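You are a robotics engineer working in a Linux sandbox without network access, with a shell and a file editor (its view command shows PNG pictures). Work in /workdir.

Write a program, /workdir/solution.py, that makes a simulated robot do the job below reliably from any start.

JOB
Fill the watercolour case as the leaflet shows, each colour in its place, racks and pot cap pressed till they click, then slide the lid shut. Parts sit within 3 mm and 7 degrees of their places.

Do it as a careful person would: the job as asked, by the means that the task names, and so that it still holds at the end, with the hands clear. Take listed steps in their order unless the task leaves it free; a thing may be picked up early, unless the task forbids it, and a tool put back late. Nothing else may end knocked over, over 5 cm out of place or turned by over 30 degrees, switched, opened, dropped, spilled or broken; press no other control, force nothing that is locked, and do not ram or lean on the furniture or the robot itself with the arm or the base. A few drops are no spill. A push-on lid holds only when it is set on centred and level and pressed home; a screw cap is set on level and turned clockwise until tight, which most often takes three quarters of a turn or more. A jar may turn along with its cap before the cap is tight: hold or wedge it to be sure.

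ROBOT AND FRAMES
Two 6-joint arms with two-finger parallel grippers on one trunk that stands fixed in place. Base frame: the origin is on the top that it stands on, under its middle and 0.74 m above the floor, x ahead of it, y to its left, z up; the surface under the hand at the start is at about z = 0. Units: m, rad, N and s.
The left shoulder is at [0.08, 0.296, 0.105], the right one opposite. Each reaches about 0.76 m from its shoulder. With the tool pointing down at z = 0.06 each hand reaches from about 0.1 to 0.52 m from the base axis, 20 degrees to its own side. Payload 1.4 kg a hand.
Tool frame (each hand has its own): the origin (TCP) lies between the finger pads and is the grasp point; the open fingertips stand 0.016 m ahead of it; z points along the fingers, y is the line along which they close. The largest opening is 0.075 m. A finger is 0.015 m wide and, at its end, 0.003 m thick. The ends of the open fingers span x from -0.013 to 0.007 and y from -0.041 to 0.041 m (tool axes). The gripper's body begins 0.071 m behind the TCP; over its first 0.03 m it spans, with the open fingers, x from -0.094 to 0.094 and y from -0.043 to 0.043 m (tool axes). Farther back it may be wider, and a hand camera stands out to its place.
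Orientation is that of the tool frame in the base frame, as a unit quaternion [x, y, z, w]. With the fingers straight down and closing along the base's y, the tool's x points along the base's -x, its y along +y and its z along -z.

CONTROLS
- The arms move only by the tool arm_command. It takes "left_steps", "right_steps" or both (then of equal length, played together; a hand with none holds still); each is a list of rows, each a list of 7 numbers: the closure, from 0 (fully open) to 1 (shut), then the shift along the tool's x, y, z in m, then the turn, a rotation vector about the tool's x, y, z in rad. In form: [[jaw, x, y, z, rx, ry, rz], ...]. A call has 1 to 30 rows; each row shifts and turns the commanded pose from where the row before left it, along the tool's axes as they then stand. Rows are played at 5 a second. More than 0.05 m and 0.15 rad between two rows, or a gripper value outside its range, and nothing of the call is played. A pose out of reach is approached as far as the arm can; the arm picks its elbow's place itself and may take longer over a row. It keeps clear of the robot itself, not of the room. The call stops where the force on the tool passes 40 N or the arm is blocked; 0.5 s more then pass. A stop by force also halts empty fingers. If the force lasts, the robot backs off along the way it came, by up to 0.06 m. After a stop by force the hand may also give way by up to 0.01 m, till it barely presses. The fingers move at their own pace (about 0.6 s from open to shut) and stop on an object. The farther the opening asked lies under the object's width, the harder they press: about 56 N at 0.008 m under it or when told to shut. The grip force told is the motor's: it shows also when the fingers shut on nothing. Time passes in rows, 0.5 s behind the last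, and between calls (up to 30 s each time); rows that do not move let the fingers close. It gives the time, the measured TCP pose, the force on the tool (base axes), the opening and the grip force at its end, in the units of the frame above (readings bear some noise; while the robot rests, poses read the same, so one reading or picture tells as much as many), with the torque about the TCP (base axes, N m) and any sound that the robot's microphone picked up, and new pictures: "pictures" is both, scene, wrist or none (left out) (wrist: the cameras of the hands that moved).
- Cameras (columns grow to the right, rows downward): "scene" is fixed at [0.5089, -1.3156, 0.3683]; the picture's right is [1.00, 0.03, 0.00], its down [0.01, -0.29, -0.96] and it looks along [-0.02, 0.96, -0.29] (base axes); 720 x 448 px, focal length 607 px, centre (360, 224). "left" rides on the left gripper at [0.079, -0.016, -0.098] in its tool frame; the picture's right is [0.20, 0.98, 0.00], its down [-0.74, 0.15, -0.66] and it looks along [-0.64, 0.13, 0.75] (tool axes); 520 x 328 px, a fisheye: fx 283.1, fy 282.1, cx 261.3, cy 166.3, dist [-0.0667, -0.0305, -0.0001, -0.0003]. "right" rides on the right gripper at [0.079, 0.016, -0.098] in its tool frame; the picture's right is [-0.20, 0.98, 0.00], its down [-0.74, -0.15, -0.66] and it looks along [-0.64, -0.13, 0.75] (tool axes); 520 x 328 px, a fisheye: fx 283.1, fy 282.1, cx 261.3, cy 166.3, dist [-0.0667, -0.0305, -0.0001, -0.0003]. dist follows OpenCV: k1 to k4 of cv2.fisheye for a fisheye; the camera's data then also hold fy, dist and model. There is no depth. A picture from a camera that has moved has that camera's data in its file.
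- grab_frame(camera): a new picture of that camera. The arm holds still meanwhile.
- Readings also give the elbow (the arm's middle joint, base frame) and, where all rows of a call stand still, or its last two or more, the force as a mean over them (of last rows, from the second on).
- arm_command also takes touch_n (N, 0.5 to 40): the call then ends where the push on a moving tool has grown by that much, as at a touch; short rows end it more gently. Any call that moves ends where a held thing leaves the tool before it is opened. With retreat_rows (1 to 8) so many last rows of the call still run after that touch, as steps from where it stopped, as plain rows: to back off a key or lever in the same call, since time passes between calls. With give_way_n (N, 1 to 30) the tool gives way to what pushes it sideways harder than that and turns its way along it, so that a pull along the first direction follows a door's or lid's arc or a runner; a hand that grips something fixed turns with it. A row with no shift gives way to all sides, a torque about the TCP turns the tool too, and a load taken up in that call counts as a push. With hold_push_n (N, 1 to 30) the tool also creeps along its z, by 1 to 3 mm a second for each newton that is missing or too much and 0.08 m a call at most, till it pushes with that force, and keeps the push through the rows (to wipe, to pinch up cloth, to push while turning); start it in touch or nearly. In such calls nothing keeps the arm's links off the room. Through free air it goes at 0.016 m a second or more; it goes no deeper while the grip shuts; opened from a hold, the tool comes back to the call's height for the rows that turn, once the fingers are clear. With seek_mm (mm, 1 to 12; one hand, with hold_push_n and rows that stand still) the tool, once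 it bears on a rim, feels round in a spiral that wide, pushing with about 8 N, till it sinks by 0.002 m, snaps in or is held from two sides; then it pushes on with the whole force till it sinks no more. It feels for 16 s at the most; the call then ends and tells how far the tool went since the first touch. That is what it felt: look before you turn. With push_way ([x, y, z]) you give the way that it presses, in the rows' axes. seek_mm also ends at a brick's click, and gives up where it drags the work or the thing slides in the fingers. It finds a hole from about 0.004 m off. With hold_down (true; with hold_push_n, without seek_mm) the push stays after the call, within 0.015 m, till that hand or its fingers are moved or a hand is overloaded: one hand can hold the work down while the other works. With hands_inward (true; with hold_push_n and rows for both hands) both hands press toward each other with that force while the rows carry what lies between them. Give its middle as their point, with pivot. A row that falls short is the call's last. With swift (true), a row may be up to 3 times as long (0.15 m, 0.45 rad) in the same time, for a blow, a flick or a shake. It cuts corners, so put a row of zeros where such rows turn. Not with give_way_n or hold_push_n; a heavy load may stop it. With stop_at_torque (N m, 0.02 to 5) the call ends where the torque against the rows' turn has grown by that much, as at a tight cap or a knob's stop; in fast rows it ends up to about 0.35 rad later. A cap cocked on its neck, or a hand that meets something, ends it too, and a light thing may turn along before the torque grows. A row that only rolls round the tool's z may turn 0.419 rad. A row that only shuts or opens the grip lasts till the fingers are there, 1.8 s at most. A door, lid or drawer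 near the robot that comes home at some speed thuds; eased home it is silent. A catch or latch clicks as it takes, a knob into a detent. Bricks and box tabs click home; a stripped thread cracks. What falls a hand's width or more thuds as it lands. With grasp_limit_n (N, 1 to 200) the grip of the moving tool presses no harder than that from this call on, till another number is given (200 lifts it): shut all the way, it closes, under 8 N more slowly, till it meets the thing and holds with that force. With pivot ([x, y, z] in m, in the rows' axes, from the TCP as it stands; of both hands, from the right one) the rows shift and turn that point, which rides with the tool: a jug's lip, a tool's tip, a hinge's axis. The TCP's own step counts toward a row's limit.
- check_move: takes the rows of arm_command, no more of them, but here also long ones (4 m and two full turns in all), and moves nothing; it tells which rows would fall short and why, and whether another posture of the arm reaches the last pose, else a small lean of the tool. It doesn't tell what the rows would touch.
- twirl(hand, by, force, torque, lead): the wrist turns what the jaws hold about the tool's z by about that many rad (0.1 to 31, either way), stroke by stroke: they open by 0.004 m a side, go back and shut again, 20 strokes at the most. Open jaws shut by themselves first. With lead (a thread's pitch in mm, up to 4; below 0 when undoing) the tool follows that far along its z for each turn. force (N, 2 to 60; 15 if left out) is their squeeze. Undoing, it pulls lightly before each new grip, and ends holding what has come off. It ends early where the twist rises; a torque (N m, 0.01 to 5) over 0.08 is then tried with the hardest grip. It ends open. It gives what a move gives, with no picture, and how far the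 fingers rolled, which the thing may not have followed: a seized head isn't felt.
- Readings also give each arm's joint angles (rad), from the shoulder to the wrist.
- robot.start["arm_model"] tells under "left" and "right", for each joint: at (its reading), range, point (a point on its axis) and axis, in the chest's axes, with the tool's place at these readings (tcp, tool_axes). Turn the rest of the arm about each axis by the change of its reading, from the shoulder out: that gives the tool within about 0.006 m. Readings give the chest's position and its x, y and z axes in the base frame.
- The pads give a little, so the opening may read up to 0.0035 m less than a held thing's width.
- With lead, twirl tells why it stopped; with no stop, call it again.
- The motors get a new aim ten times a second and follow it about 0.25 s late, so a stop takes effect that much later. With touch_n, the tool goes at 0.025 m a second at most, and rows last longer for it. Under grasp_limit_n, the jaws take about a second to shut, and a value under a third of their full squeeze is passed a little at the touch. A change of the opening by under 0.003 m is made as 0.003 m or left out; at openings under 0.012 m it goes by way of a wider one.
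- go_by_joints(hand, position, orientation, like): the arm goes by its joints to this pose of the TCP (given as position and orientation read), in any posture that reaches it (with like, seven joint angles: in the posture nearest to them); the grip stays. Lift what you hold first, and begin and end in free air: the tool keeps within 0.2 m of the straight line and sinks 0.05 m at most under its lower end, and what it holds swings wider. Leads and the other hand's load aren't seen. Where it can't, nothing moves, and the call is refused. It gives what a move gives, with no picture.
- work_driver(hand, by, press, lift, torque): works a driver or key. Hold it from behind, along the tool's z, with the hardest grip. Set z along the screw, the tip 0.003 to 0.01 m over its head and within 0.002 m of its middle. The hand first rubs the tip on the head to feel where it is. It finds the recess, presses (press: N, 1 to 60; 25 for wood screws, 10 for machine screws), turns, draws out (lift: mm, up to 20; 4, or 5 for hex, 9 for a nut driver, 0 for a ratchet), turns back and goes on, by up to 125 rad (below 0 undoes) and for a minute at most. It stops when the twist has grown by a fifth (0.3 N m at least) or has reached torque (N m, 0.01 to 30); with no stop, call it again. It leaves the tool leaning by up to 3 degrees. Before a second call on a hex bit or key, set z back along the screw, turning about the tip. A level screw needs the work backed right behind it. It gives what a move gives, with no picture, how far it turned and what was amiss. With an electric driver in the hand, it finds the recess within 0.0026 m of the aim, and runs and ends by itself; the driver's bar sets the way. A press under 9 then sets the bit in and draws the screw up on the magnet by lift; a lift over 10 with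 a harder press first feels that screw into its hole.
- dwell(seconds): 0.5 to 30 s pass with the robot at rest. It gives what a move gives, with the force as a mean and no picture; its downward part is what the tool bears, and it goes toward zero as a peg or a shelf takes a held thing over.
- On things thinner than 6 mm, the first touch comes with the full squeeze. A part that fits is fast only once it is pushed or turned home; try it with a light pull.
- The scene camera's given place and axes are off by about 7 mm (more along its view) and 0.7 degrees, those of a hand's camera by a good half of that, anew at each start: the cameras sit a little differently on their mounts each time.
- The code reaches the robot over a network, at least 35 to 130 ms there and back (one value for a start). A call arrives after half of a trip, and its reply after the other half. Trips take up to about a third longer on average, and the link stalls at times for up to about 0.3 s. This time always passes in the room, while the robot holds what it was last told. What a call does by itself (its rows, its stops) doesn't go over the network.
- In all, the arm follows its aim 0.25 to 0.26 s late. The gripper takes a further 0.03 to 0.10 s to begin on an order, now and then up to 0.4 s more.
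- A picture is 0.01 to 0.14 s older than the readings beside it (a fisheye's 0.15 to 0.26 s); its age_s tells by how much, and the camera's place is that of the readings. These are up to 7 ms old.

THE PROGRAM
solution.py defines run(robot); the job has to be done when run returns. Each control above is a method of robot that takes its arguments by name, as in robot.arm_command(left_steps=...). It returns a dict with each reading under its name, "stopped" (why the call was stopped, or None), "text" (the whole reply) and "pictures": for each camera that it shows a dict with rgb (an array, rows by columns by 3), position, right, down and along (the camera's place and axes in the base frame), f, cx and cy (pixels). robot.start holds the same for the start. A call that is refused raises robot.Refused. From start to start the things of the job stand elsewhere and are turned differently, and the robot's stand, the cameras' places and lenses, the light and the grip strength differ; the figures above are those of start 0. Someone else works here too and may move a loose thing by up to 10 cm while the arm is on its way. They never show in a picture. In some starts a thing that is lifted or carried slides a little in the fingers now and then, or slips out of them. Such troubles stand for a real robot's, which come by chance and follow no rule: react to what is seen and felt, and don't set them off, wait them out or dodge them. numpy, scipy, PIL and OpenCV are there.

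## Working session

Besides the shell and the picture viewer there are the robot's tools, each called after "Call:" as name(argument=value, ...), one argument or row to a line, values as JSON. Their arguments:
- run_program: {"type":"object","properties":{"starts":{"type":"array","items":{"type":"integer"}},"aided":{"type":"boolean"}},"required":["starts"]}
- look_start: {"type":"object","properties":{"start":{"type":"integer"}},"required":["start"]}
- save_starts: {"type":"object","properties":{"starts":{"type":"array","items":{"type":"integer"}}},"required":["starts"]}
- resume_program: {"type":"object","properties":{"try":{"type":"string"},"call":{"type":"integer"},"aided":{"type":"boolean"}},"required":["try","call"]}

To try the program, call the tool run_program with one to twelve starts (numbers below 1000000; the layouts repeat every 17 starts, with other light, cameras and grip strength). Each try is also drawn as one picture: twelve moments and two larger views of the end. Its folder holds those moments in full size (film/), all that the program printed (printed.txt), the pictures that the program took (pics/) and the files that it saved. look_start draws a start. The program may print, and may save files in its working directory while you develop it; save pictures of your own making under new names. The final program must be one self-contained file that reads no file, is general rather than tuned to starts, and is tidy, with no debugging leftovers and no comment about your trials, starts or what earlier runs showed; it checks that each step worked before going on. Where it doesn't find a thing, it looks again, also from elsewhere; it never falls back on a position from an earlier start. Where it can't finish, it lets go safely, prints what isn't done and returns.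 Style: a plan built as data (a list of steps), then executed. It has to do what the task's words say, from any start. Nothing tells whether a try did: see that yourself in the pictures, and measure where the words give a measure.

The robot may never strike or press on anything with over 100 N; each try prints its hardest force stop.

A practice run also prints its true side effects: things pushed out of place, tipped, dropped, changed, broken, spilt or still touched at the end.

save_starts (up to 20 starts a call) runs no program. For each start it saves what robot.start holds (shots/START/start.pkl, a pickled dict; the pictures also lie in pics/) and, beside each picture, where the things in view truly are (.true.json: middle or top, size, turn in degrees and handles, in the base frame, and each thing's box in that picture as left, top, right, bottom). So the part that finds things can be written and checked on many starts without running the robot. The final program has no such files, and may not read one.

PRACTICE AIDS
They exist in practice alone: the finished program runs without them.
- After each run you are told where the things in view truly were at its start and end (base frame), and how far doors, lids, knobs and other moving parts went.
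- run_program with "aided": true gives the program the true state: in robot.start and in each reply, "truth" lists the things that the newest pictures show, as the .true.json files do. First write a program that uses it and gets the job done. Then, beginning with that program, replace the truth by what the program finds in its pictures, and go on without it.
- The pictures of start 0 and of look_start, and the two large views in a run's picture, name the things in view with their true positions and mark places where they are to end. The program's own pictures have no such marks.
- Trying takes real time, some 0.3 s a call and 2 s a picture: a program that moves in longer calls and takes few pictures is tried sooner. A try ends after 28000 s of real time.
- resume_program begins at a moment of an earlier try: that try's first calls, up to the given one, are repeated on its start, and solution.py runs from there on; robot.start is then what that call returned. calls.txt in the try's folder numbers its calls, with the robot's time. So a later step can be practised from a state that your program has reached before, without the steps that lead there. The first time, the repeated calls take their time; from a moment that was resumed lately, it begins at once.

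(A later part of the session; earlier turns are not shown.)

View /workdir/pics/a.png

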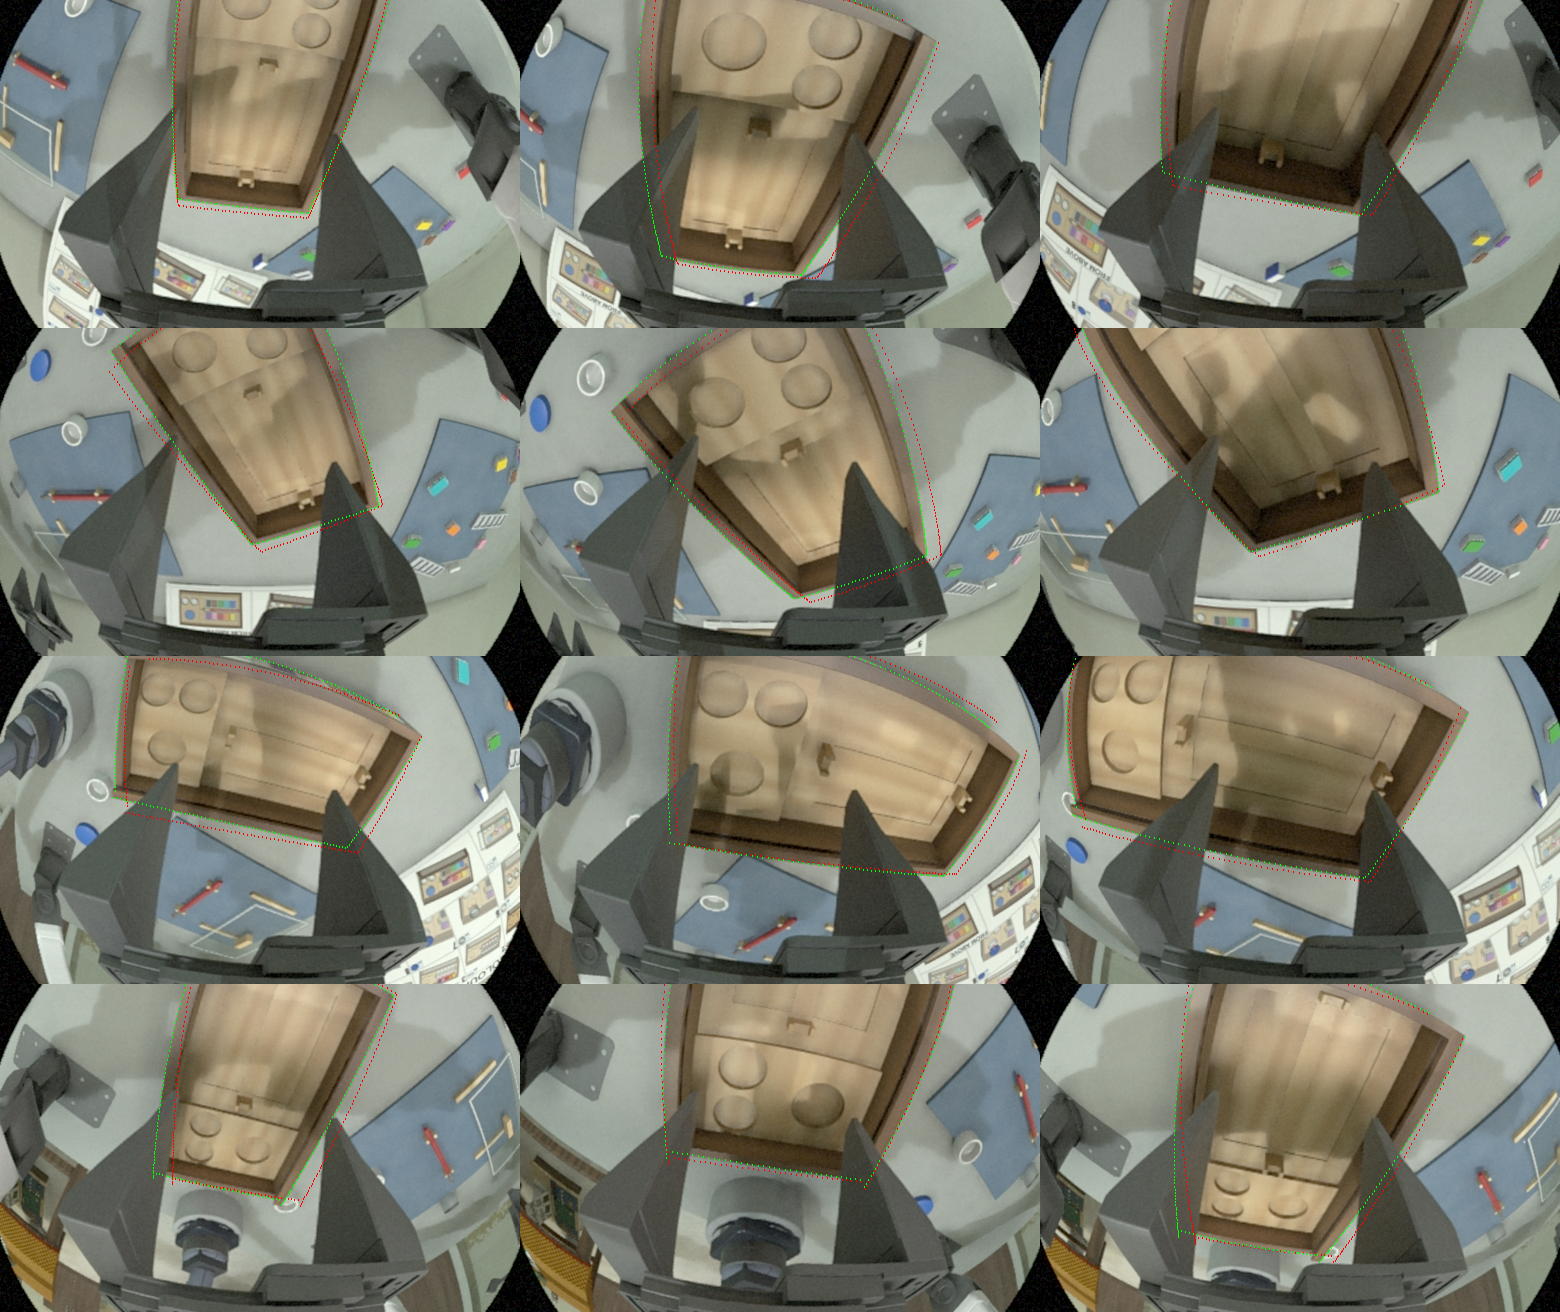

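```bash
cd /workdir; python3 - <<'E'
from fit import *
V=pickle.load(open('c1.pkl','rb'));C=[moved(v[0],v[1]) for v in V]
F={'pot':{1:(321,61),4:(296,111),10:(383,197)},'wo':{1:(473,52),4:(388,18),10:(282,126)},'wi':{1:(445,129),4:(430,86),10:(351,83)},
'deck':{1:(228,140),4:(278,208),10:(483,212)},'fn':{1:(360,190),4:(407,185),10:(462,100)},'ff':{1:(322,355),10:(692,18),5:(432,228)},
'rc+':{1:(260,329),10:(689,80),5:(350,237)},'rc2':{10:(509,161),5:(217,45)},'rc-':{1:(386,346),5:(508,181)},'fl+':{10:(712,103),5:(320,268)},'fl-':{1:(407,360),5:(548,195)}}
for k,v in F.items():
    p,e=tri([C[i]['position'] for i in v],[rays(C[i],np.array(u)/1.5-0.33) for i,u in v.items()]);print(k,np.round(p*1000,1),round(e*1000,1))
R='runs/005_start13/pics/'
def crop(n,x,y,w,h,s):
    im=cv2.imread(R+n+'_left.png')[y:y+h,x:x+w];return cv2.resize((255*(im/255.)**0.5).astype(np.uint8),None,fx=s,fy=s,interpolation=cv2.INTER_CUBIC)
a=[crop('035',330,10,100,80,5),crop('042',85,45,100,80,5),crop('055',190,150,100,80,5),crop('037',180,115,100,80,5),crop('055',260,25,100,80,5),crop('044',240,110,100,80,5)]
cv2.imwrite('pics/a.png',np.vstack([np.hstack(a[:3]),np.hstack(a[3:])]))
E
```

```text
pot [83.5 27.8 15.8] 1.2
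wo [101.9 -30.2  16. ] 1.4
wi [ 64.  -30.2  14.6] 0.7
deck [43.4 63.6 18.7] 1.9
fn [26.   0.2 20.2] 1.7
ff [-109.9    0.7   22.7] 3.1
rc+ [-104.5   44.8   10.9] 1.0
rc2 [19.  43.2 14.1] 0.6
rc- [-105.5  -44.     9.9] 0.2
fl+ [-162.1  105.1  -42.3] 0.8
fl- [-122.6  -63.2    9.2] 1.2
```

View /workdir/pics/a.png

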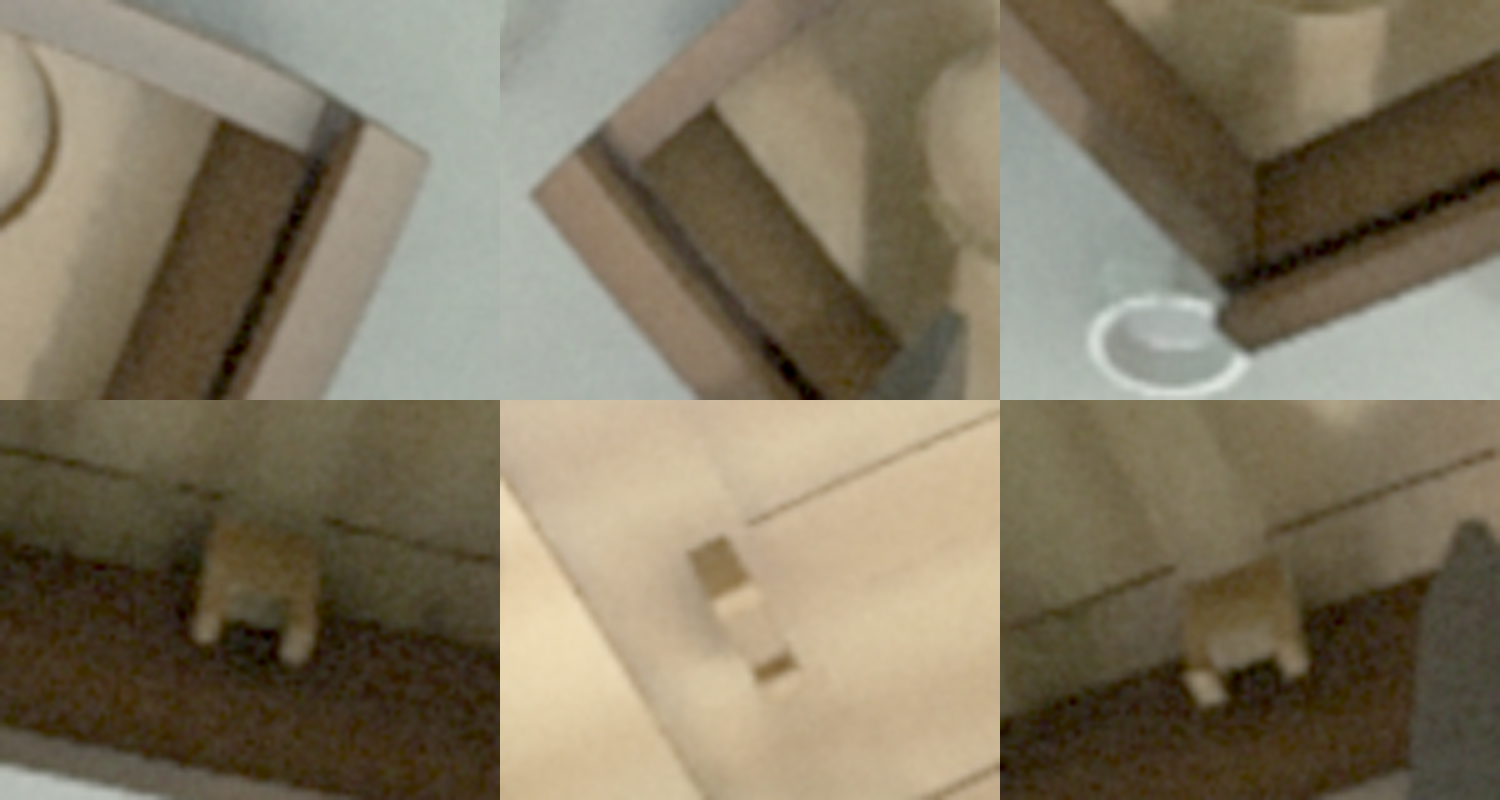

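```bash
cd /workdir; cat >> fit.py <<'E'
def circ(c,r,n=28):
    t=np.arange(n)*2*np.pi/n;return np.array(c)+r*np.stack([np.cos(t),np.sin(t),0*t],1),np.stack([-np.sin(t),np.cos(t),0*t],1)
def segn(a,b,n):
    a=np.array(a,float);b=np.array(b,float);s=(np.arange(n)+.5)/n;return a+s[:,None]*(b-a),np.tile((b-a)/np.linalg.norm(b-a),(n,1))
def bundle(views,model,G,sig,scales=(6,4,3,2,2,1.5),prior=(0.02,0.1)):
    # views: list of dict(c,x,bad,img); model(G,eye)->P,T,vis ; G dict
    K=list(sig);G0=dict(G);G=dict(G);m=len(K);N=m+6*len(views)
    for L in scales:
      for rep in range(2):
        S=[]
        for v in views:
            cc=moved(v['c'],v['x']);eye=cc['position'];P,T,vis=model(G,eye);uv,n=normals(cc,P,T)
            k=vis&(uv[:,0]>2)&(uv[:,0]<517)&(uv[:,1]>2)&(uv[:,1]<325);k[k]=~v['bad'][uv[k,1].astype(int),uv[k,0].astype(int)]
            uv,n=uv[k],n[k];off,g=search(v['img'],v['bad'],uv,n,L+1)
            Jc=np.stack([((proj(moved(v['c'],v['x']+1e-5*e),P[k])-uv)*n).sum(1)/1e-5 for e in np.eye(6)],1)
            Jg=np.stack([((proj(cc,model(dict(G,**{a:G[a]+1e-5}),eye)[0][k])-uv)*n).sum(1)/1e-5 for a in K],1)
            S.append((off,g,np.hstack([Jg,Jc])))
        dx=np.zeros(N)
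        for it in range(4):
            W=np.concatenate([[1/sig[a]**2 for a in K]]+[1/np.repeat(prior,3)**2]*len(views));x0=np.concatenate([[G[a]-G0[a] for a in K]]+[v['x'] for v in views])
            A=np.diag(W);b=-W*x0;res=[]
            for j,(off,g,J) in enumerate(S):
                ix=np.r_[np.arange(m),m+6*j+np.arange(6)]
                r=off-(J@dx[ix])[:,None];w=g/(g+0.3)*np.exp(-r*r/(2*(L/2.5)**2))*(g>0.08)
                i=w.argmax(1);a=np.arange(len(i));w=w[a,i]*4
                A[np.ix_(ix,ix)]+=J.T@(J*w[:,None]);b[ix]+=J.T@(w*off[a,i]);res.append(w.mean()/4)
            dx=np.linalg.solve(A,b)
        for a,d in zip(K,dx):G[a]+=d
        for j,v in enumerate(views): v['x']=v['x']+dx[m+6*j:m+6*j+6]
    sd=np.sqrt(np.diag(np.linalg.inv(A)))
    print(' '.join(f'{a}={G[a]*1000:.1f}({s*1000:.1f})' for a,s in zip(K,sd)));print(np.round(res,2))
    return G
E
cat > c2.py <<'E'
from fit import *
from types import SimpleNamespace as NS
def case(G,eye):
    g=NS(**G);a,b,H,ai,bi=g.a,g.b,g.H,g.ai,g.bi;E=[]
    for s in(-1,1):
        E+=[segn([-a,s*b,H],[a,s*b,H],50),segn([-ai,s*bi,H],[a,s*bi,H],50),segn([-a,s*b,0],[a,s*b,0],50),segn([s*a,-b,0],[s*a,b,0],30),
          segn([-ai,s*bi,g.zf],[g.xd,s*bi,g.zf],32),segn([g.xd,s*bi,g.zd],[ai,s*bi,g.zd],16),segn([a,s*bi,H],[a,s*b,H],3)]
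    E+=[segn([-a,-b,H],[-a,b,H],30),segn([-ai,-bi,H],[-ai,bi,H],28),segn([a,-bi,g.he],[a,bi,g.he],28),segn([ai,-bi,g.he],[ai,bi,g.he],28),
      segn([-ai,-bi,g.zf],[-ai,bi,g.zf],28),segn([ai,-bi,g.zd],[ai,bi,g.zd],28)]
    if eye[0]>0.043: E+=[segn([g.xd,-bi,g.zd],[g.xd,bi,g.zd],28)]
    for c,r in(([g.px,g.py,g.zd],g.pr),([g.w1,g.wy,g.zd],g.wr),([g.w2,g.wy,g.zd],g.wr)):
        P,T=circ(c,r);N=np.cross(T,[0,0,1]);far=(N*(P-eye)).sum(1)>0
        P[far,2]-=g.dd/2*0;E.append((P,T))
    P=np.vstack([e[0] for e in E]);T=np.vstack([e[1] for e in E])
    B=[([-a,bi,0],[a,b,H]),([-a,-b,0],[a,-bi,H]),([-a,-b,0],[-ai,b,H]),([ai,-b,0],[a,b,g.he]),([-a,-b,0],[a,b,g.zf]),([g.xd,-b,0],[a,b,g.zd])]
    return P,T,~hidden(P,eye,B)
if __name__=='__main__':
    V=[dict(c=c,x=d,bad=bad,img=prep(c),q=q,cq=cq) for c,d,bad,q,cq in pickle.load(open('c1.pkl','rb'))]
    V[9]['x']=V[6]['x']*0.7
    G=dict(a=128,b=75,H=51,ai=120,bi=65,he=42,zf=11,zd=16,xd=43,px=83,py=28,pr=19.5,w1=64,w2=102,wy=-30,wr=16.5,dd=3);G={k:v/1000 for k,v in G.items()}
    sig={k:0.003 for k in G};sig.update(a=0.0001,b=0.0005,H=0.0005);del sig['dd']
    G=bundle(V,case,G,sig,scales=(6,4,3,3,2,2,1.5))
    pickle.dump((G,V),open('c2.pkl','wb'))
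    ims=[]
    for v in V:
        print(np.round(v['x'][:3]*1000,1),np.round(np.degrees(v['x'][3:]),2))
        cc=moved(v['c'],v['x']);P,T,k=case(G,cc['position']);ims.append(draw(cc,P[k],1.5))
    cv2.imwrite('pics/a.png',np.vstack([np.hstack([ims[i],ims[j]]) for i,j in ((1,5),(10,13))]))
E
python3 c2.py
```

```text
a=128.0(0.1) b=75.0(0.1) H=50.4(0.4) ai=120.2(0.1) bi=65.0(0.1) he=41.1(0.4) zf=12.5(0.4) zd=17.9(0.4) xd=44.1(0.1) px=83.1(0.1) py=27.7(0.1) pr=19.5(0.0) w1=64.1(0.1) w2=102.0(0.1) wy=-30.2(0.0) wr=16.6(0.0)
[0.72 0.67 0.75 0.73 0.71 0.77 0.69 0.66 0.76 0.68 0.76 0.7  0.71 0.72 0.69]
[-2.8 -3.3 -5.2] [0.81 1.57 0.22]
[-1.3 -0.8 -4.8] [-1.08  1.29  3.12]
[ 0.5  3.5 -3.2] [-0.14  1.8   4.42]
[ 3.6 13.2 -6.5] [0.26 2.04 4.56]
[ 1.4  1.4 -0.9] [-1.17  1.66  2.99]
[ 7.2  6.2 -4. ] [0.26 1.92 4.44]
[10.2  6.8 -6.2] [1.62 1.89 4.55]
[ 5.2 -0.3 -0.3] [-0.15  1.86  2.63]
[13.3  4.1 -2.5] [0.88 2.05 4.36]
[15.1  0.9 -1.9] [1.85 1.97 4.61]
[ 7.8 -1.8  0.5] [0.63 1.57 2.41]
[17.9 -1.8 -0.1] [1.46 1.81 4.59]
[10.2 -5.4 -0.2] [1.84 1.07 5.09]
[ 7.3 -5.1  1.3] [0.61 0.96 2.17]
[11.6 -7.7  1.3] [1.28 0.91 4.65]
```

View /workdir/pics/a.png

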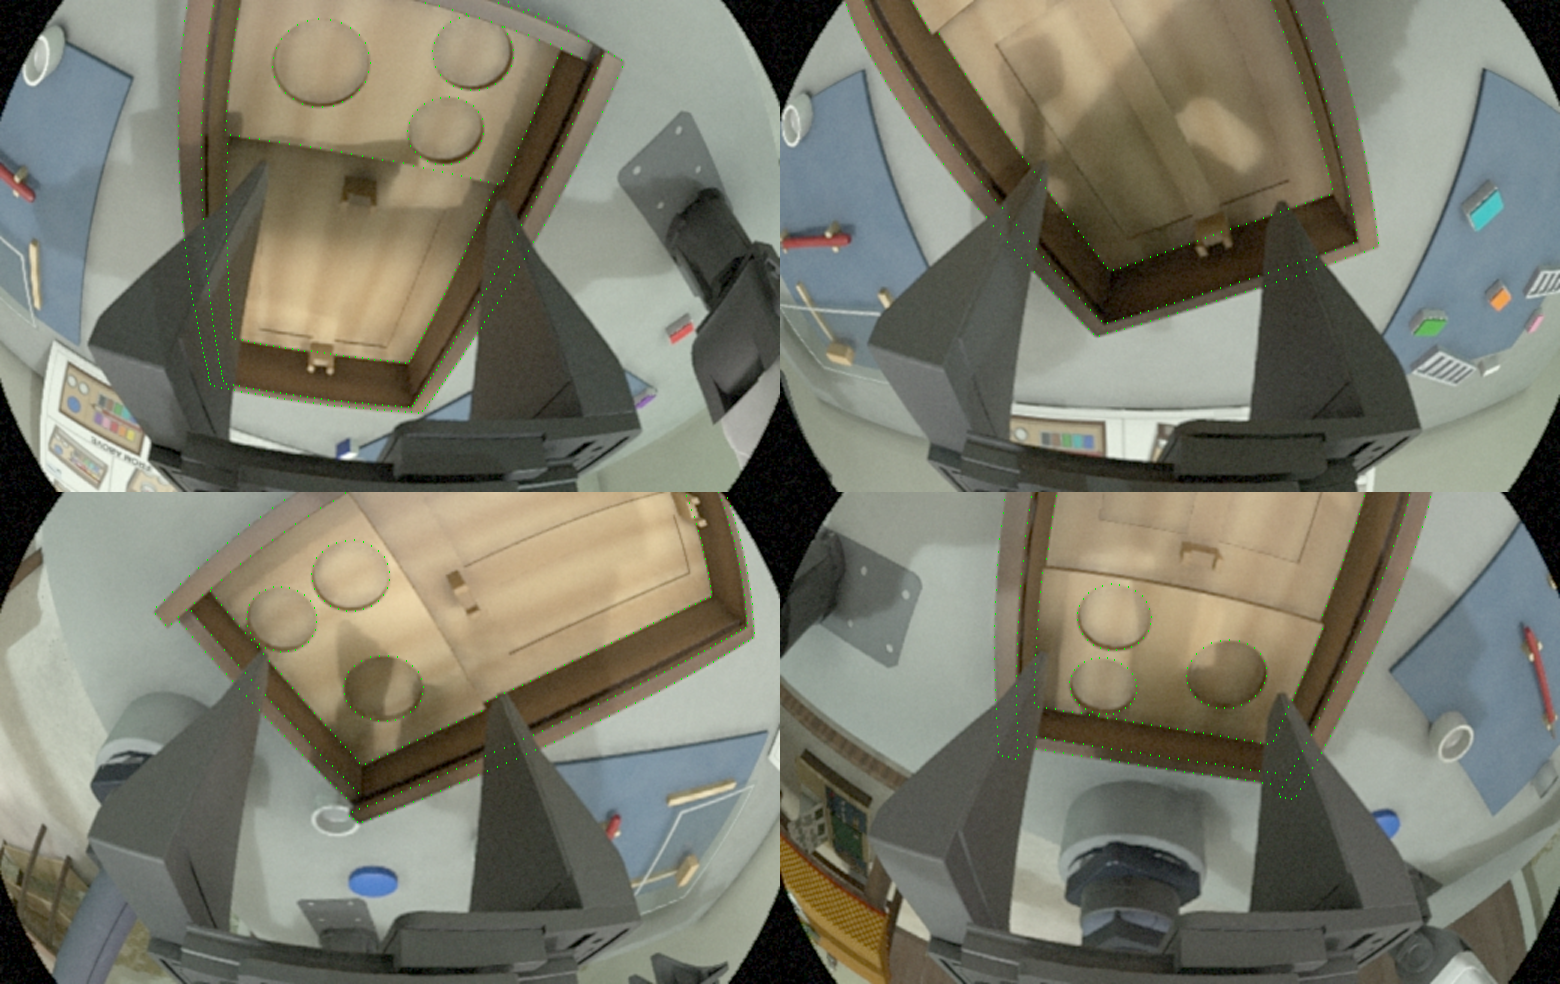

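```bash
cd /workdir
python3 - <<'E'
from fit import *
G,V=pickle.load(open('c2.pkl','rb'))
ims=[]
for i in (5,10,13,8):
    cc=moved(V[i]['c'],V[i]['x']);im=plane(cc,[-0.125,0.06,G['zf']],[1,0,0],[0,-1,0],0.175,0.12,0.00025)
    im=(255*(im/255.)**0.6).astype(np.uint8)
    for x in range(-120,50,10): cv2.line(im,((x+125)*4,0),((x+125)*4,10),(0,255,0));cv2.putText(im,str(x),((x+125)*4-10,22),0,0.35,(0,255,0))
    for y in range(-50,60,10): cv2.line(im,(0,(60-y)*4),(10,(60-y)*4),(0,255,0));cv2.putText(im,str(y),(12,(60-y)*4+4),0,0.35,(0,255,0))
    ims.append(im);print(i,cc['position'])
cv2.imwrite('pics/a.png',np.vstack([np.hstack(ims[:2]),np.hstack(ims[2:])]))
# error model
from scipy.optimize import least_squares
for v in V:
    cc=moved(v['c'],v['x']);Z=Rz(np.radians(-155));v['p']=Z@cc['position']+[0.206,0.1,0];v['R']=Z@np.array([cc['right'],cc['down'],cc['along']]).T
M=np.array([[0.2027,0.9792,0],[-0.7385,0.153,-0.657],[-0.6435,0.133,0.754]]).T;M=Rot.from_matrix(M).as_matrix()
def res(x,mode):
    out=[]
    for v in V:
        q=v['q']+x[:6]
        if mode: q=q+x[15:21]*np.sign(v['cq']-v['q'])
        p,R=fk('left',q);pc=p+R@(np.array([0.0785,-0.016,-0.098])+x[6:9]);Rc=R@Rot.from_rotvec(x[9:12]).as_matrix()@M
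        Z=Rz(x[14]);pt=Z@(v['p']-[.206,.1,0])+[.206+x[12],.1+x[13],0]
        out+=[(pc-pt)*1000,Rot.from_matrix(Rc@(Z@v['R']).T).as_rotvec()*200]
    return np.concatenate(out+[x[:6]/0.05,x[6:9]/0.003,x[9:12]/0.006,x[12:14]/0.0005,[x[14]/0.005],x[15:]/0.02])
for mode in (0,1):
    r=least_squares(res,np.zeros(21),args=(mode,));print(np.round(r.x*1000,1));print(np.round(r.fun[:90].reshape(-1,6),1))
E
```

```text
5 [ 0.0207 -0.0354  0.1809]
10 [ 0.0238 -0.0718  0.1908]
13 [-0.0144 -0.0229  0.1914]
8 [-0.0231 -0.0798  0.1823]
[-18.5 -20.3  47.5 -42.3  20.1  72.6  -5.4   2.8  -5.2 -11.   -2.9  -2.1  -0.2   0.8  -6.4   0.    0.    0.    0.    0.    0. ]
[[ 0.7 -4.5  0.7  2.   1.1  7.5]
 [ 0.6 -0.5  0.4 -1.8 -1.1  1.2]
 [ 0.   0.4 -0.5  0.8  1.1 -1.2]
 [-1.8  5.6  1.6 -1.   0.3 -2.6]
 [-0.8 -1.  -2.3 -2.7 -1.4  1.4]
 [ 1.4  0.9  0.3  1.9  0.8 -1.7]
 [ 0.3  1.1  2.3  1.8  0.5 -2.2]
 [-1.6 -2.4 -1.6 -2.1 -0.4  2.3]
 [ 1.7  0.5  0.4  0.9  0.5 -1.2]
 [ 2.3  1.3  0.2  1.   1.9 -2.4]
 [-2.6 -0.6 -1.2 -2.1 -0.1  2.6]
 [ 3.5  0.8 -0.4  1.   0.9 -2.2]
 [-1.  -0.2  0.8  1.3  0.1 -3.5]
 [-2.5  2.2 -1.1 -2.3 -0.4  3.6]
 [-1.2 -0.5 -0.2  0.4 -0.5 -1.9]]
[-19.8 -16.5  20.8 -21.5  19.8  68.9  -5.    2.9   0.6 -10.6  -2.2  -2.1   0.3   0.1  -7.   -2.9  -3.2   0.7  -7.    1.3 -15.3]
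[[ 0.7 -3.7 -0.1  1.   0.3  4.1]
 [-0.2  1.  -0.6 -0.3 -0.1 -2.1]
 [ 0.1 -1.4  0.5  0.5  1.4  0.4]
 [-1.   3.2  0.4 -2.1 -0.5  0.2]
 [-0.4  1.4 -1.7 -2.2 -1.1 -1.9]
 [ 0.6 -0.9  1.3  1.7  1.2 -0.1]
 [ 0.1 -0.4  1.   0.8 -0.3  0.5]
 [ 0.3 -0.8 -0.8 -1.4 -0.2 -1. ]
 [ 0.3 -0.8  1.3  0.9  0.9  0.4]
 [ 2.   1.  -0.9  0.1  1.   0.4]
 [-0.2 -0.7 -0.4 -1.3 -0.2 -0.8]
 [ 2.   0.3  0.3  1.1  1.3 -0.6]
 [-0.5  0.3  0.1  0.2 -0.5 -0.7]
 [-1.   0.5 -0.4 -1.6 -0.6  0.2]
 [-1.5  1.2  0.   0.7 -0.   0.8]]
```

View /workdir/pics/a.png

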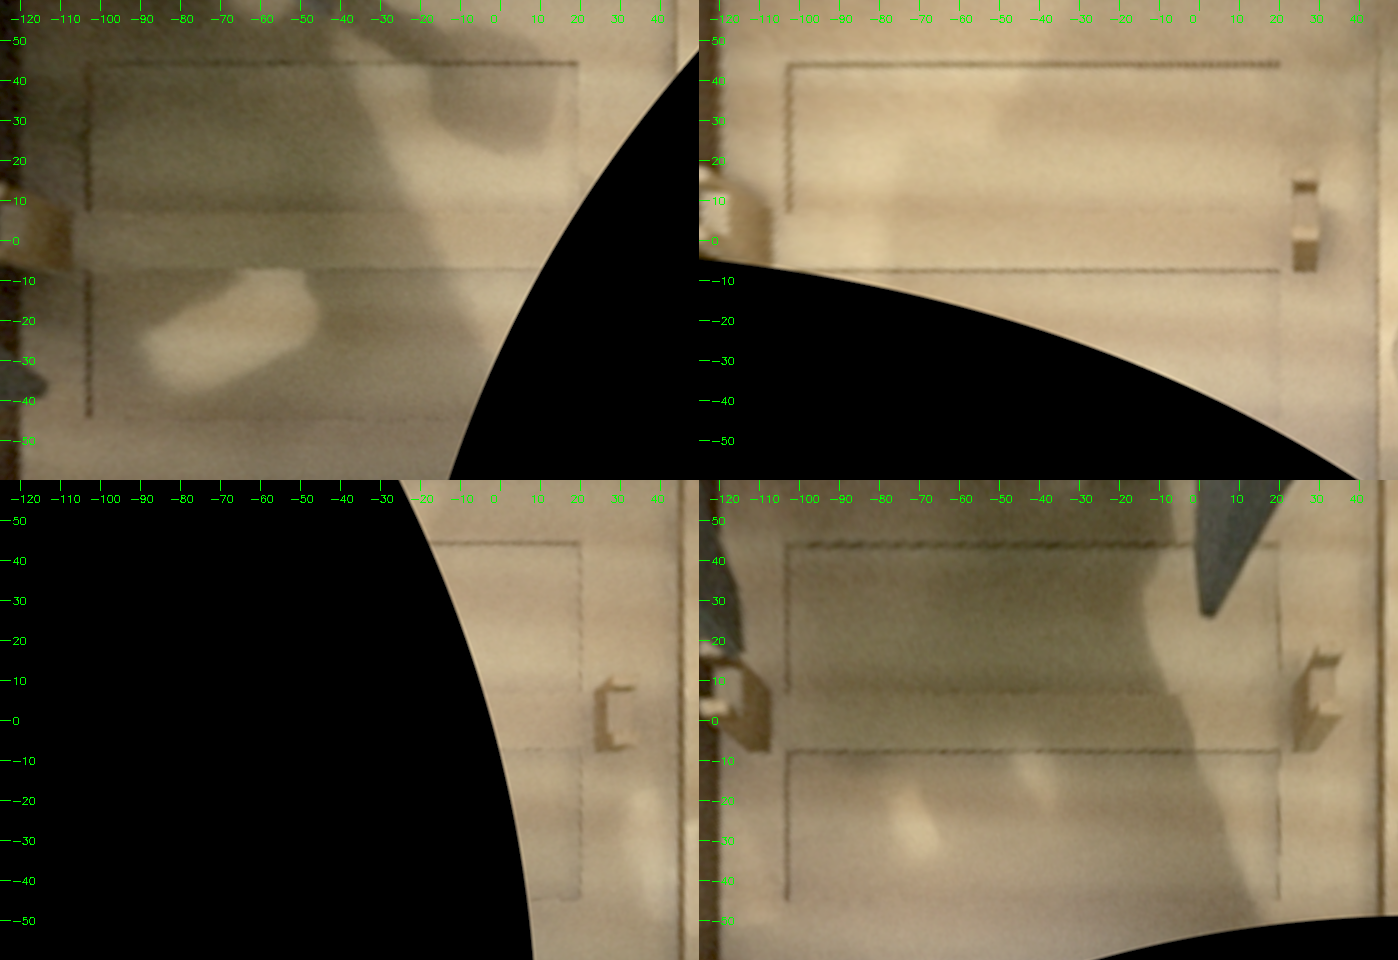

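```bash
cd /workdir
cat > ex4.py <<'E'
def run(robot):
    a=A(robot,'left')
    a.go([0.3,0.25,0.12],DOWN)
    R=Rz(-1.14)@DOWN
    a.go([0.225,0.09,0.075],R,still=2);a.pic()
    q0=a.cq.copy()
    for j in range(6):
        st=[0.004,0.007,0.007,0.012,0.012,0.016][j]
        for k in [-6,-4,-2,0,1,2,3,4,5,6,4,2,0,-1,-2,-3,-4,-5,-6]:
            q=q0.copy();q[j]+=k*st
            a.goq(q,f'j{j} {k}',still=1);a.pic()
        a.goq(q0,'back')
    rng=np.random.default_rng(0)
    D=np.array([9,22,20,22,20,18])/1000
    for mode in range(3):
      for t in range(6):
        q=q0+rng.normal(size=6)*0.012
        if mode==0: seq=[q+D*(-1)**i*s for i,s in enumerate(np.linspace(2.2,0.6,12))]
        if mode==1: seq=[q+D*(-1)**i*s for i,s in enumerate(np.linspace(1.6,0.7,8)) for _ in range(2)]
        if mode==2: seq=[q+D*(-1)**i*s for i,s in enumerate(np.linspace(2.2,0.8,26))]
        a.path(seq+[q,q],f'dither{mode}');a.pic()
    a.save()
E
cat base.py ex4.py > solution.py
```

```text
(no output)
```

Call:
run_program(
  starts=[13],
)

```text
start 13: the program crashed; ended at 133 s after 238 calls; force stops 0; side effects: none; picture: runs/006_start13/film.png
truly, at the start (base frame, m): watercolour case middle [0.206, 0.1, 0.026], turned -155.0 degrees; paint pan middle [0.243, 0.46, 0.013], turned 23.0 degrees; paint pan middle [0.385, 0.415, 0.013], turned -30.0 degrees; paint pan middle [0.125, 0.418, 0.007], turned 81.0 degrees; paint pan middle [0.446, 0.555, 0.013], turned 92.0 degrees; paint pan middle [0.214, 0.525, 0.013], turned 110.0 degrees; paint pan middle [0.48, 0.281, 0.01], turned -87.0 degrees; paint pan middle [0.29, 0.327, 0.013], turned -131.0 degrees; paint pan middle [0.409, 0.334, 0.013], turned 169.0 degrees; paint pan middle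 [0.264, 0.53, 0.013], turned 117.0 degrees; paint pan middle [0.531, 0.522, 0.01], turned 10.0 degrees; mixing well middle [0.099, -0.06, 0.009], turned 167.0 degrees; mixing well middle [0.207, -0.115, 0.015], turned -117.0 degrees; rinsing pot middle [0.284, -0.314, 0.015], turned 120.0 degrees; travel brush middle [0.307, -0.171, 0.018], turned -90.0 degrees; sliding lid middle [0.456, -0.224, 0.024], turned 93.0 degrees
truly, at the end (base frame, m): watercolour case middle [0.287, 0.112, 0.026], turned -155.0 degrees; paint pan middle [0.243, 0.46, 0.013], turned 23.0 degrees; paint pan middle [0.385, 0.415, 0.013], turned -30.0 degrees; paint pan middle [0.446, 0.555, 0.013], turned 92.0 degrees; paint pan middle [0.214, 0.525, 0.013], turned 110.0 degrees; paint pan middle [0.48, 0.281, 0.01], turned -87.0 degrees; paint pan middle [0.29, 0.327, 0.013], turned -131.0 degrees; paint pan middle [0.409, 0.334, 0.013], turned 169.0 degrees; paint pan middle [0.264, 0.53, 0.013], turned 117.0 degrees; paint pan middle [0.531, 0.522, 0.01], turned 10.0 degrees; mixing well middle [0.099, -0.06, 0.009], turned 167.0 degrees; mixing well middle [0.207, -0.115, 0.015], turned -117.0 degrees; rinsing pot middle [0.284, -0.314, 0.015], turned 120.0 degrees; travel brush middle [0.307, -0.171, 0.018], turned -90.0 degrees; sliding lid middle [0.456, -0.224, 0.024], turned 93.0 degrees; pan rack middle [0.503, 0.42, 0.011], turned -119.0 degrees
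[ 1.  8.  6.  8. 14. 13.] mm [-0.6  4.5 -2.9] None [-0.9, 0.5, 0.5] 113.6 
j5 -2 cmd-q mrad [ 1.  8.  6.  8. 14. 14.] mm [-0.4  4.6 -2.9] None [-0.2, 1.0, -0.3] 114.6 
j5 0 cmd-q mrad [ 3.  8.  6.  8. 12. 11.] mm [-0.5  4.4 -2.7] None [-0.3, 0.9, 1.7] 115.7 
j5 1 cmd-q mrad [ 1.  8.  6.  8. 12. 11.] mm [-0.7  4.6 -2.9] None [-0.9, 1.2, -0.1] 116.8 
j5 2 cmd-q mrad [ 1.  8.  6.  8. 12. 13.] mm [-1.   4.6 -2.9] None [-0.6, 0.9, -0.3] 117.9 
j5 3 cmd-q mrad [ 3.  8.  6.  8. 11. 12.] mm [-0.5  4.2 -2.8] None [-0.4, 0.6, 0.8] 118.9 
j5 4 cmd-q mrad [ 3.  8.  6.  8. 11. 14.] mm [-0.8  4.  -2.7] None [0.0, 0.4, 0.7] 120.0 
j5 5 cmd-q mrad [ 3.  8.  6.  9. 11. 12.] mm [-1.   4.1 -2.6] None [-0.4, -1.3, 0.2] 121.0 
j5 6 cmd-q mrad [ 3.  8.  6.  8. 11. 13.] mm [-0.6  4.2 -2.6] None [0.1, 0.4, 1.1] 122.1 
j5 4 cmd-q mrad [  1.   8.   6.   9.  11. -11.] mm [-0.4  4.4 -2.7] None [0.2, -1.1, 1.5] 123.2 
j5 2 cmd-q mrad [  3.   8.   6.   8.  11. -11.] mm [ 0.   4.8 -2.5] None [-0.2, -0.6, -0.1] 124.3 
j5 0 cmd-q mrad [  3.   8.   6.   8.  11. -17.] mm [ 0.3  4.6 -2.4] None [0.1, -0.3, 0.5] 125.3 
j5 -1 cmd-q mrad [  3.   8.   6.   8.  11. -19.] mm [ 0.5  4.7 -2.4] None [0.5, 0.1, 1.3] 126.4 
j5 -2 cmd-q mrad [  1.   8.   4.   8.  11. -16.] mm [ 0.3  4.4 -2.5] None [0.1, -0.5, 0.5] 127.5 
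j5 -3 cmd-q mrad [  1.   8.   4.   8.  11. -14.] mm [ 0.   4.1 -2.3] None [0.0, 0.3, 0.4] 128.6 
j5 -4 cmd-q mrad [  3.   8.   4.   8.  11. -15.] mm [ 0.4  4.3 -2.2] None [0.3, -1.3, 0.7] 129.6 
j5 -5 cmd-q mrad [  3.   8.   4.   8.  11. -15.] mm [ 0.5  4.2 -2.1] None [0.3, -1.0, 0.3] 130.7 
j5 -6 cmd-q mrad [  3.   8.   4.   8.  11. -17.] mm [ 0.8  4.4 -2. ] None [-0.2, -0.8, 1.3] 131.8 
back cmd-q mrad [ 1.  8.  4.  8.  9. 27.] mm [-1.2  3.5 -2.3] None [-0.2, -0.7, 0.4] 132.7 
Traceback (most recent call last):
  File "solution.py", line 85, in run
    a.path(seq+[q,q],f'dither{mode}');a.pic()
    ~~~~~~^^^^^^^^^^^^^^^^^^^^^^^^^^^
  File "solution.py", line 44, in path
    r=s.r.arm_command(**{s.h+'_steps':rows[i:i+30]},**k)
Refused: row 1 steps farther than a row can; nothing moved
```

```bash
cd /workdir; cat > an4.py <<'E'
from c2 import *
import sys
G,V=pickle.load(open('c2.pkl','rb'))
L=pickle.load(open(sys.argv[1]+'/log_left.pkl','rb'))
def mod(eye):
    P,T,k=case(G,eye);return P[k],T[k]
x=V[7]['x'];out=[]
for a,b in zip(L,L[1:]):
    if b['tag']!='pic':continue
    c=local(b['pic'],np.array([0.206,0.1,0]),np.radians(-155))
    if not out: bad=fingermask(c,'left',0.075)
    x,sc,n=fitcam(c,mod,bad,prep(c),scales=(10,6,3,2,1.5),x=x)
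    cc=moved(c,x);Z=Rz(np.radians(-155))
    out.append(dict(tag=a['tag'],q=a['q'],cq=a['cq'],p=Z@cc['position']+[0.206,0.1,0],R=Z@np.array([cc['right'],cc['down'],cc['along']]).T,sc=sc,r=a['r']))
pickle.dump(out,open('an4.pkl','wb'))
E
python3 an4.py $(ls -d runs/*|tail -1); cat > an4b.py <<'E'
from base import *
out=pickle.load(open('an4.pkl','rb'))
M=np.array([[0.2027,0.9792,0],[-0.7385,0.153,-0.657],[-0.6435,0.133,0.754]]).T;M=Rot.from_matrix(M).as_matrix()
for o in out:
    R=o['R']@M.T;o['tp']=o['p']-R@np.array([0.0735,-0.013,-0.097]);o['tq']=ik('left',o['tp'],R)
m=np.mean([o['tq']-o['q'] for o in out],0);print(m,min(o['sc'] for o in out))
f=lambda v:' '.join('%3d'%round(x*1000) for x in v)
for j in range(6):
    l=[o for o in out if o['tag'].startswith(f'j{j} ')]
    print(j,'cmd ',f([o['cq'][j]-out[0]['cq'][j] for o in l]));print('  c-q ',f([o['cq'][j]-o['q'][j] for o in l]));print('  t-q ',f([o['tq'][j]-o['q'][j]-m[j] for o in l]))
for o in out:
    if o['tag'][0]=='d': print(o['tag'],f(o['cq']-o['q']),'|',f(o['tq']-o['q']-m),'|',np.round((o['tp']-fk('left',o['cq']+m)[0])*1000,1))
E
python3 an4b.py
```

```text
Traceback (most recent call last):
  File "/workdir/an4.py", line 4, in <module>
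    L=pickle.load(open(sys.argv[1]+'/log_left.pkl','rb'))
                  ~~~~^^^^^^^^^^^^^^^^^^^^^^^^^^^^^^^^^^
FileNotFoundError: [Errno 2] No such file or directory: 'runs/006_start13/log_left.pkl'
Traceback (most recent call last):
  File "/workdir/an4b.py", line 2, in <module>
    out=pickle.load(open('an4.pkl','rb'))
                    ~~~~^^^^^^^^^^^^^^^^
FileNotFoundError: [Errno 2] No such file or directory: 'an4.pkl'
```

```bash
cd /workdir; python3 - <<'E'
import glob,cv2,numpy as np
F=sorted(glob.glob('runs/006_start13/pics/*left.png'))
I=[cv2.resize(cv2.imread(f),(65,41),interpolation=cv2.INTER_AREA).astype(float) for f in F]
d=[abs(a-b).mean() for a,b in zip(I,I[1:])]
print([(F[i+1][-12:],round(d[i],1)) for i in np.argsort(d)[::-1][:6]])
E
python3 mp.py pics/a.png 0.8 3 runs/006_start13/pics/000_scene.png $(ls runs/006_start13/pics/*left.png | sed -n '2p;60p')
sed -i 's/def run(robot):/def main(robot,a):/; s/^    a=A(robot,.left.)//; s/np.linspace(2.2,0.6,12)/np.linspace(1.7,0.6,12)/; s/np.linspace(2.2,0.8,26)/np.linspace(1.7,0.7,26)/; s/D=np.array(\[9,22,20,22,20,18\])/D=np.array([9,22,-20,22,20,18])/' ex4.py; cat >> ex4.py <<'E'
def run(robot):
    a=A(robot,'left')
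    try: main(robot,a)
    finally: a.save()
E
sed -i 's/^    def rec(s,r,tag):/    quiet=True\n&/; s/^        print(tag,.cmd-q/        if not s.quiet or r["stopped"]: print(tag,\x27cmd-q/' base.py
cat base.py ex4.py > solution.py
```

```text
[('004_left.png', np.float64(36.7)), ('221_left.png', np.float64(19.0)), ('120_left.png', np.float64(18.7)), ('178_left.png', np.float64(16.9)), ('182_left.png', np.float64(15.0)), ('144_left.png', np.float64(14.8))]
```

View /workdir/pics/a.png

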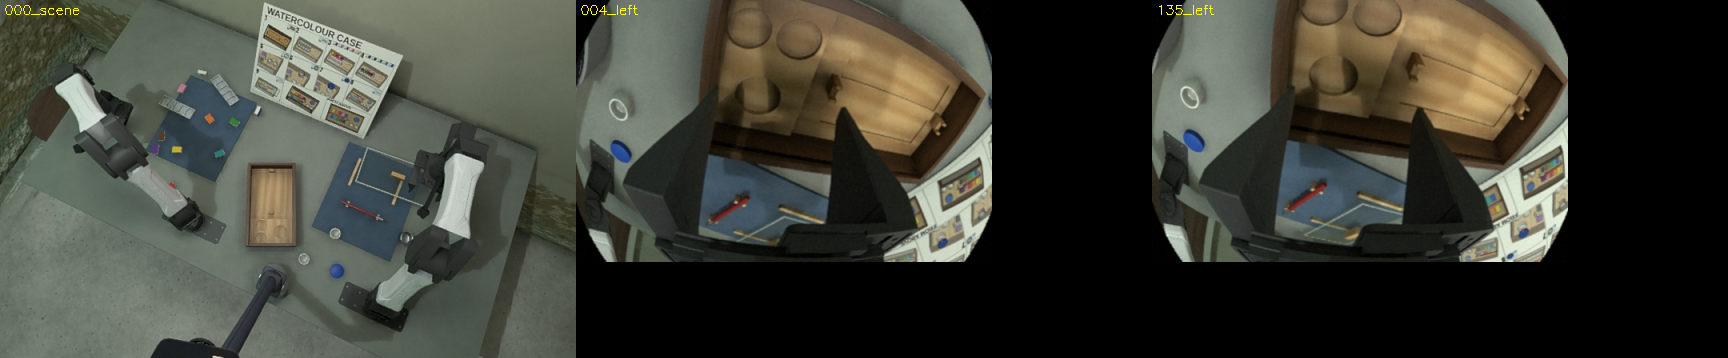

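Call:
run_program(
  starts=[13],
)

```text
start 13: the program ran to its end; ended at 217 s after 273 calls; force stops 0; side effects: none; picture: runs/007_start13/film.png
truly, at the start (base frame, m): watercolour case middle [0.206, 0.1, 0.026], turned -155.0 degrees; paint pan middle [0.243, 0.46, 0.013], turned 23.0 degrees; paint pan middle [0.385, 0.415, 0.013], turned -30.0 degrees; paint pan middle [0.125, 0.418, 0.007], turned 81.0 degrees; paint pan middle [0.446, 0.555, 0.013], turned 92.0 degrees; paint pan middle [0.214, 0.525, 0.013], turned 110.0 degrees; paint pan middle [0.48, 0.281, 0.01], turned -87.0 degrees; paint pan middle [0.29, 0.327, 0.013], turned -131.0 degrees; paint pan middle [0.409, 0.334, 0.013], turned 169.0 degrees; paint pan middle [0.264, 0.53, 0.013], turned 117.0 degrees; paint pan middle [0.531, 0.522, 0.01], turned 10.0 degrees; mixing well middle [0.099, -0.06, 0.009], turned 167.0 degrees; mixing well middle [0.207, -0.115, 0.015], turned -117.0 degrees; rinsing pot middle [0.284, -0.314, 0.015], turned 120.0 degrees; travel brush middle [0.307, -0.171, 0.018], turned -90.0 degrees; sliding lid middle [0.456, -0.224, 0.024], turned 93.0 degrees
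truly, at the end (base frame, m): watercolour case middle [0.206, 0.1, 0.026], turned -155.0 degrees; paint pan middle [0.243, 0.46, 0.013], turned 23.0 degrees; paint pan middle [0.385, 0.415, 0.013], turned -30.0 degrees; paint pan middle [0.446, 0.555, 0.013], turned 92.0 degrees; paint pan middle [0.214, 0.525, 0.013], turned 110.0 degrees; paint pan middle [0.48, 0.281, 0.01], turned -87.0 degrees; paint pan middle [0.29, 0.327, 0.013], turned -131.0 degrees; paint pan middle [0.409, 0.334, 0.013], turned 169.0 degrees; paint pan middle [0.264, 0.53, 0.013], turned 117.0 degrees; paint pan middle [0.531, 0.522, 0.01], turned 10.0 degrees; mixing well middle [0.099, -0.06, 0.009], turned 167.0 degrees; mixing well middle [0.207, -0.115, 0.015], turned -117.0 degrees; rinsing pot middle [0.284, -0.314, 0.015], turned 120.0 degrees; travel brush middle [0.307, -0.171, 0.018], turned -90.0 degrees; sliding lid middle [0.456, -0.224, 0.024], turned 93.0 degrees; pan rack middle [0.503, 0.42, 0.011], turned -119.0 degrees
```

```bash
cd /workdir; sed -i 's/0.206,0.1,0/0.287,0.112,0/g' an4.py; python3 an4.py $(ls -d runs/*|tail -1); python3 an4b.py
```

```text
[ 0.058  -0.2188  0.2552 -0.21   -0.0579  0.0217] 0.19301599258296526
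0 cmd  -24 -16  -8   0   4   8  12  16  20  24  16   8   0  -4  -8 -12 -16 -20 -24
  c-q   -7  -1   5  11   8   7   8  12   7   9   5  -1  -1  -3  -4  -2  -5  -5  -4
  t-q   -3   8  23  -8   8  24  13  17  25  22  16  29  11   5   8  20  14   9  19
1 cmd  -42 -28 -14   0   7  14  21  28  35  42  28  14   0  -7 -14 -21 -28 -35 -42
  c-q  -17  -3   9  22  16  20  16  22  15  20   6  -8 -19 -26 -24 -20 -26 -24 -22
  t-q   16 -22 -19 -15 -14 -25 -20 -13  -5   0   3 -15   4  -8 -15  -3  -3  -7 -27
2 cmd  -42 -28 -14   0   7  14  21  28  35  42  28  14   0  -7 -14 -21 -28 -35 -42
  c-q  -17  -3   9   9  15   9   8  13  20  15   1 -13 -17 -12 -17 -13 -20 -19 -17
  t-q   21  30  11  19  19   7  11   4   1 -39 -52 -33  16  33  40  42  37  46  41
3 cmd  -72 -48 -24   0  12  24  36  48  60  72  48  24   0 -12 -24 -36 -48 -60 -72
  c-q  -19   5  13  13  15  18  12  14  14  15  -5 -17 -18 -13 -16 -16 -16 -21 -19
  t-q  -35 -37 -36 -25 -22 -13 -23 -17 -23 -19  -3 -27 -31 -12 -12 -13 -19   1   3
4 cmd  -72 -48 -24   0  12  24  36  48  60  72  48  24   0 -12 -24 -36 -48 -60 -72
  c-q  -12  10  15  14  14  17  17  15  18  13  -8 -12 -12 -12 -15 -13 -15 -14 -16
  t-q   -3 -11 -15 -15  -9  -7   5  14  21  26  28  25  34  35  23  24  18   1  12
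5 cmd  -96 -64 -32   0  16  32  48  64  80  96  64  32   0 -16 -32 -48 -64 -80 -96
  c-q  -14  15  10   9   9  12  12  14  14  18  -9 -18 -17 -17 -16 -14 -16 -17 -19
  t-q   34  25  29  28  -6  32  35  40  23  24  -8 -15   5  15  23  38  37  34  40Traceback (most recent call last):
  File "/workdir/an4b.py", line 12, in <module>
    if o['tag'][0]=='d': print(o['tag'],f(o['cq']-o['q']),'|',f(o['tq']-o['q']-m),'|',np.round((o['tp']-fk('left',o['cq']+m)[0])*1000,1))
       ~~~~~~~~^^^
IndexError: string index out of range
```

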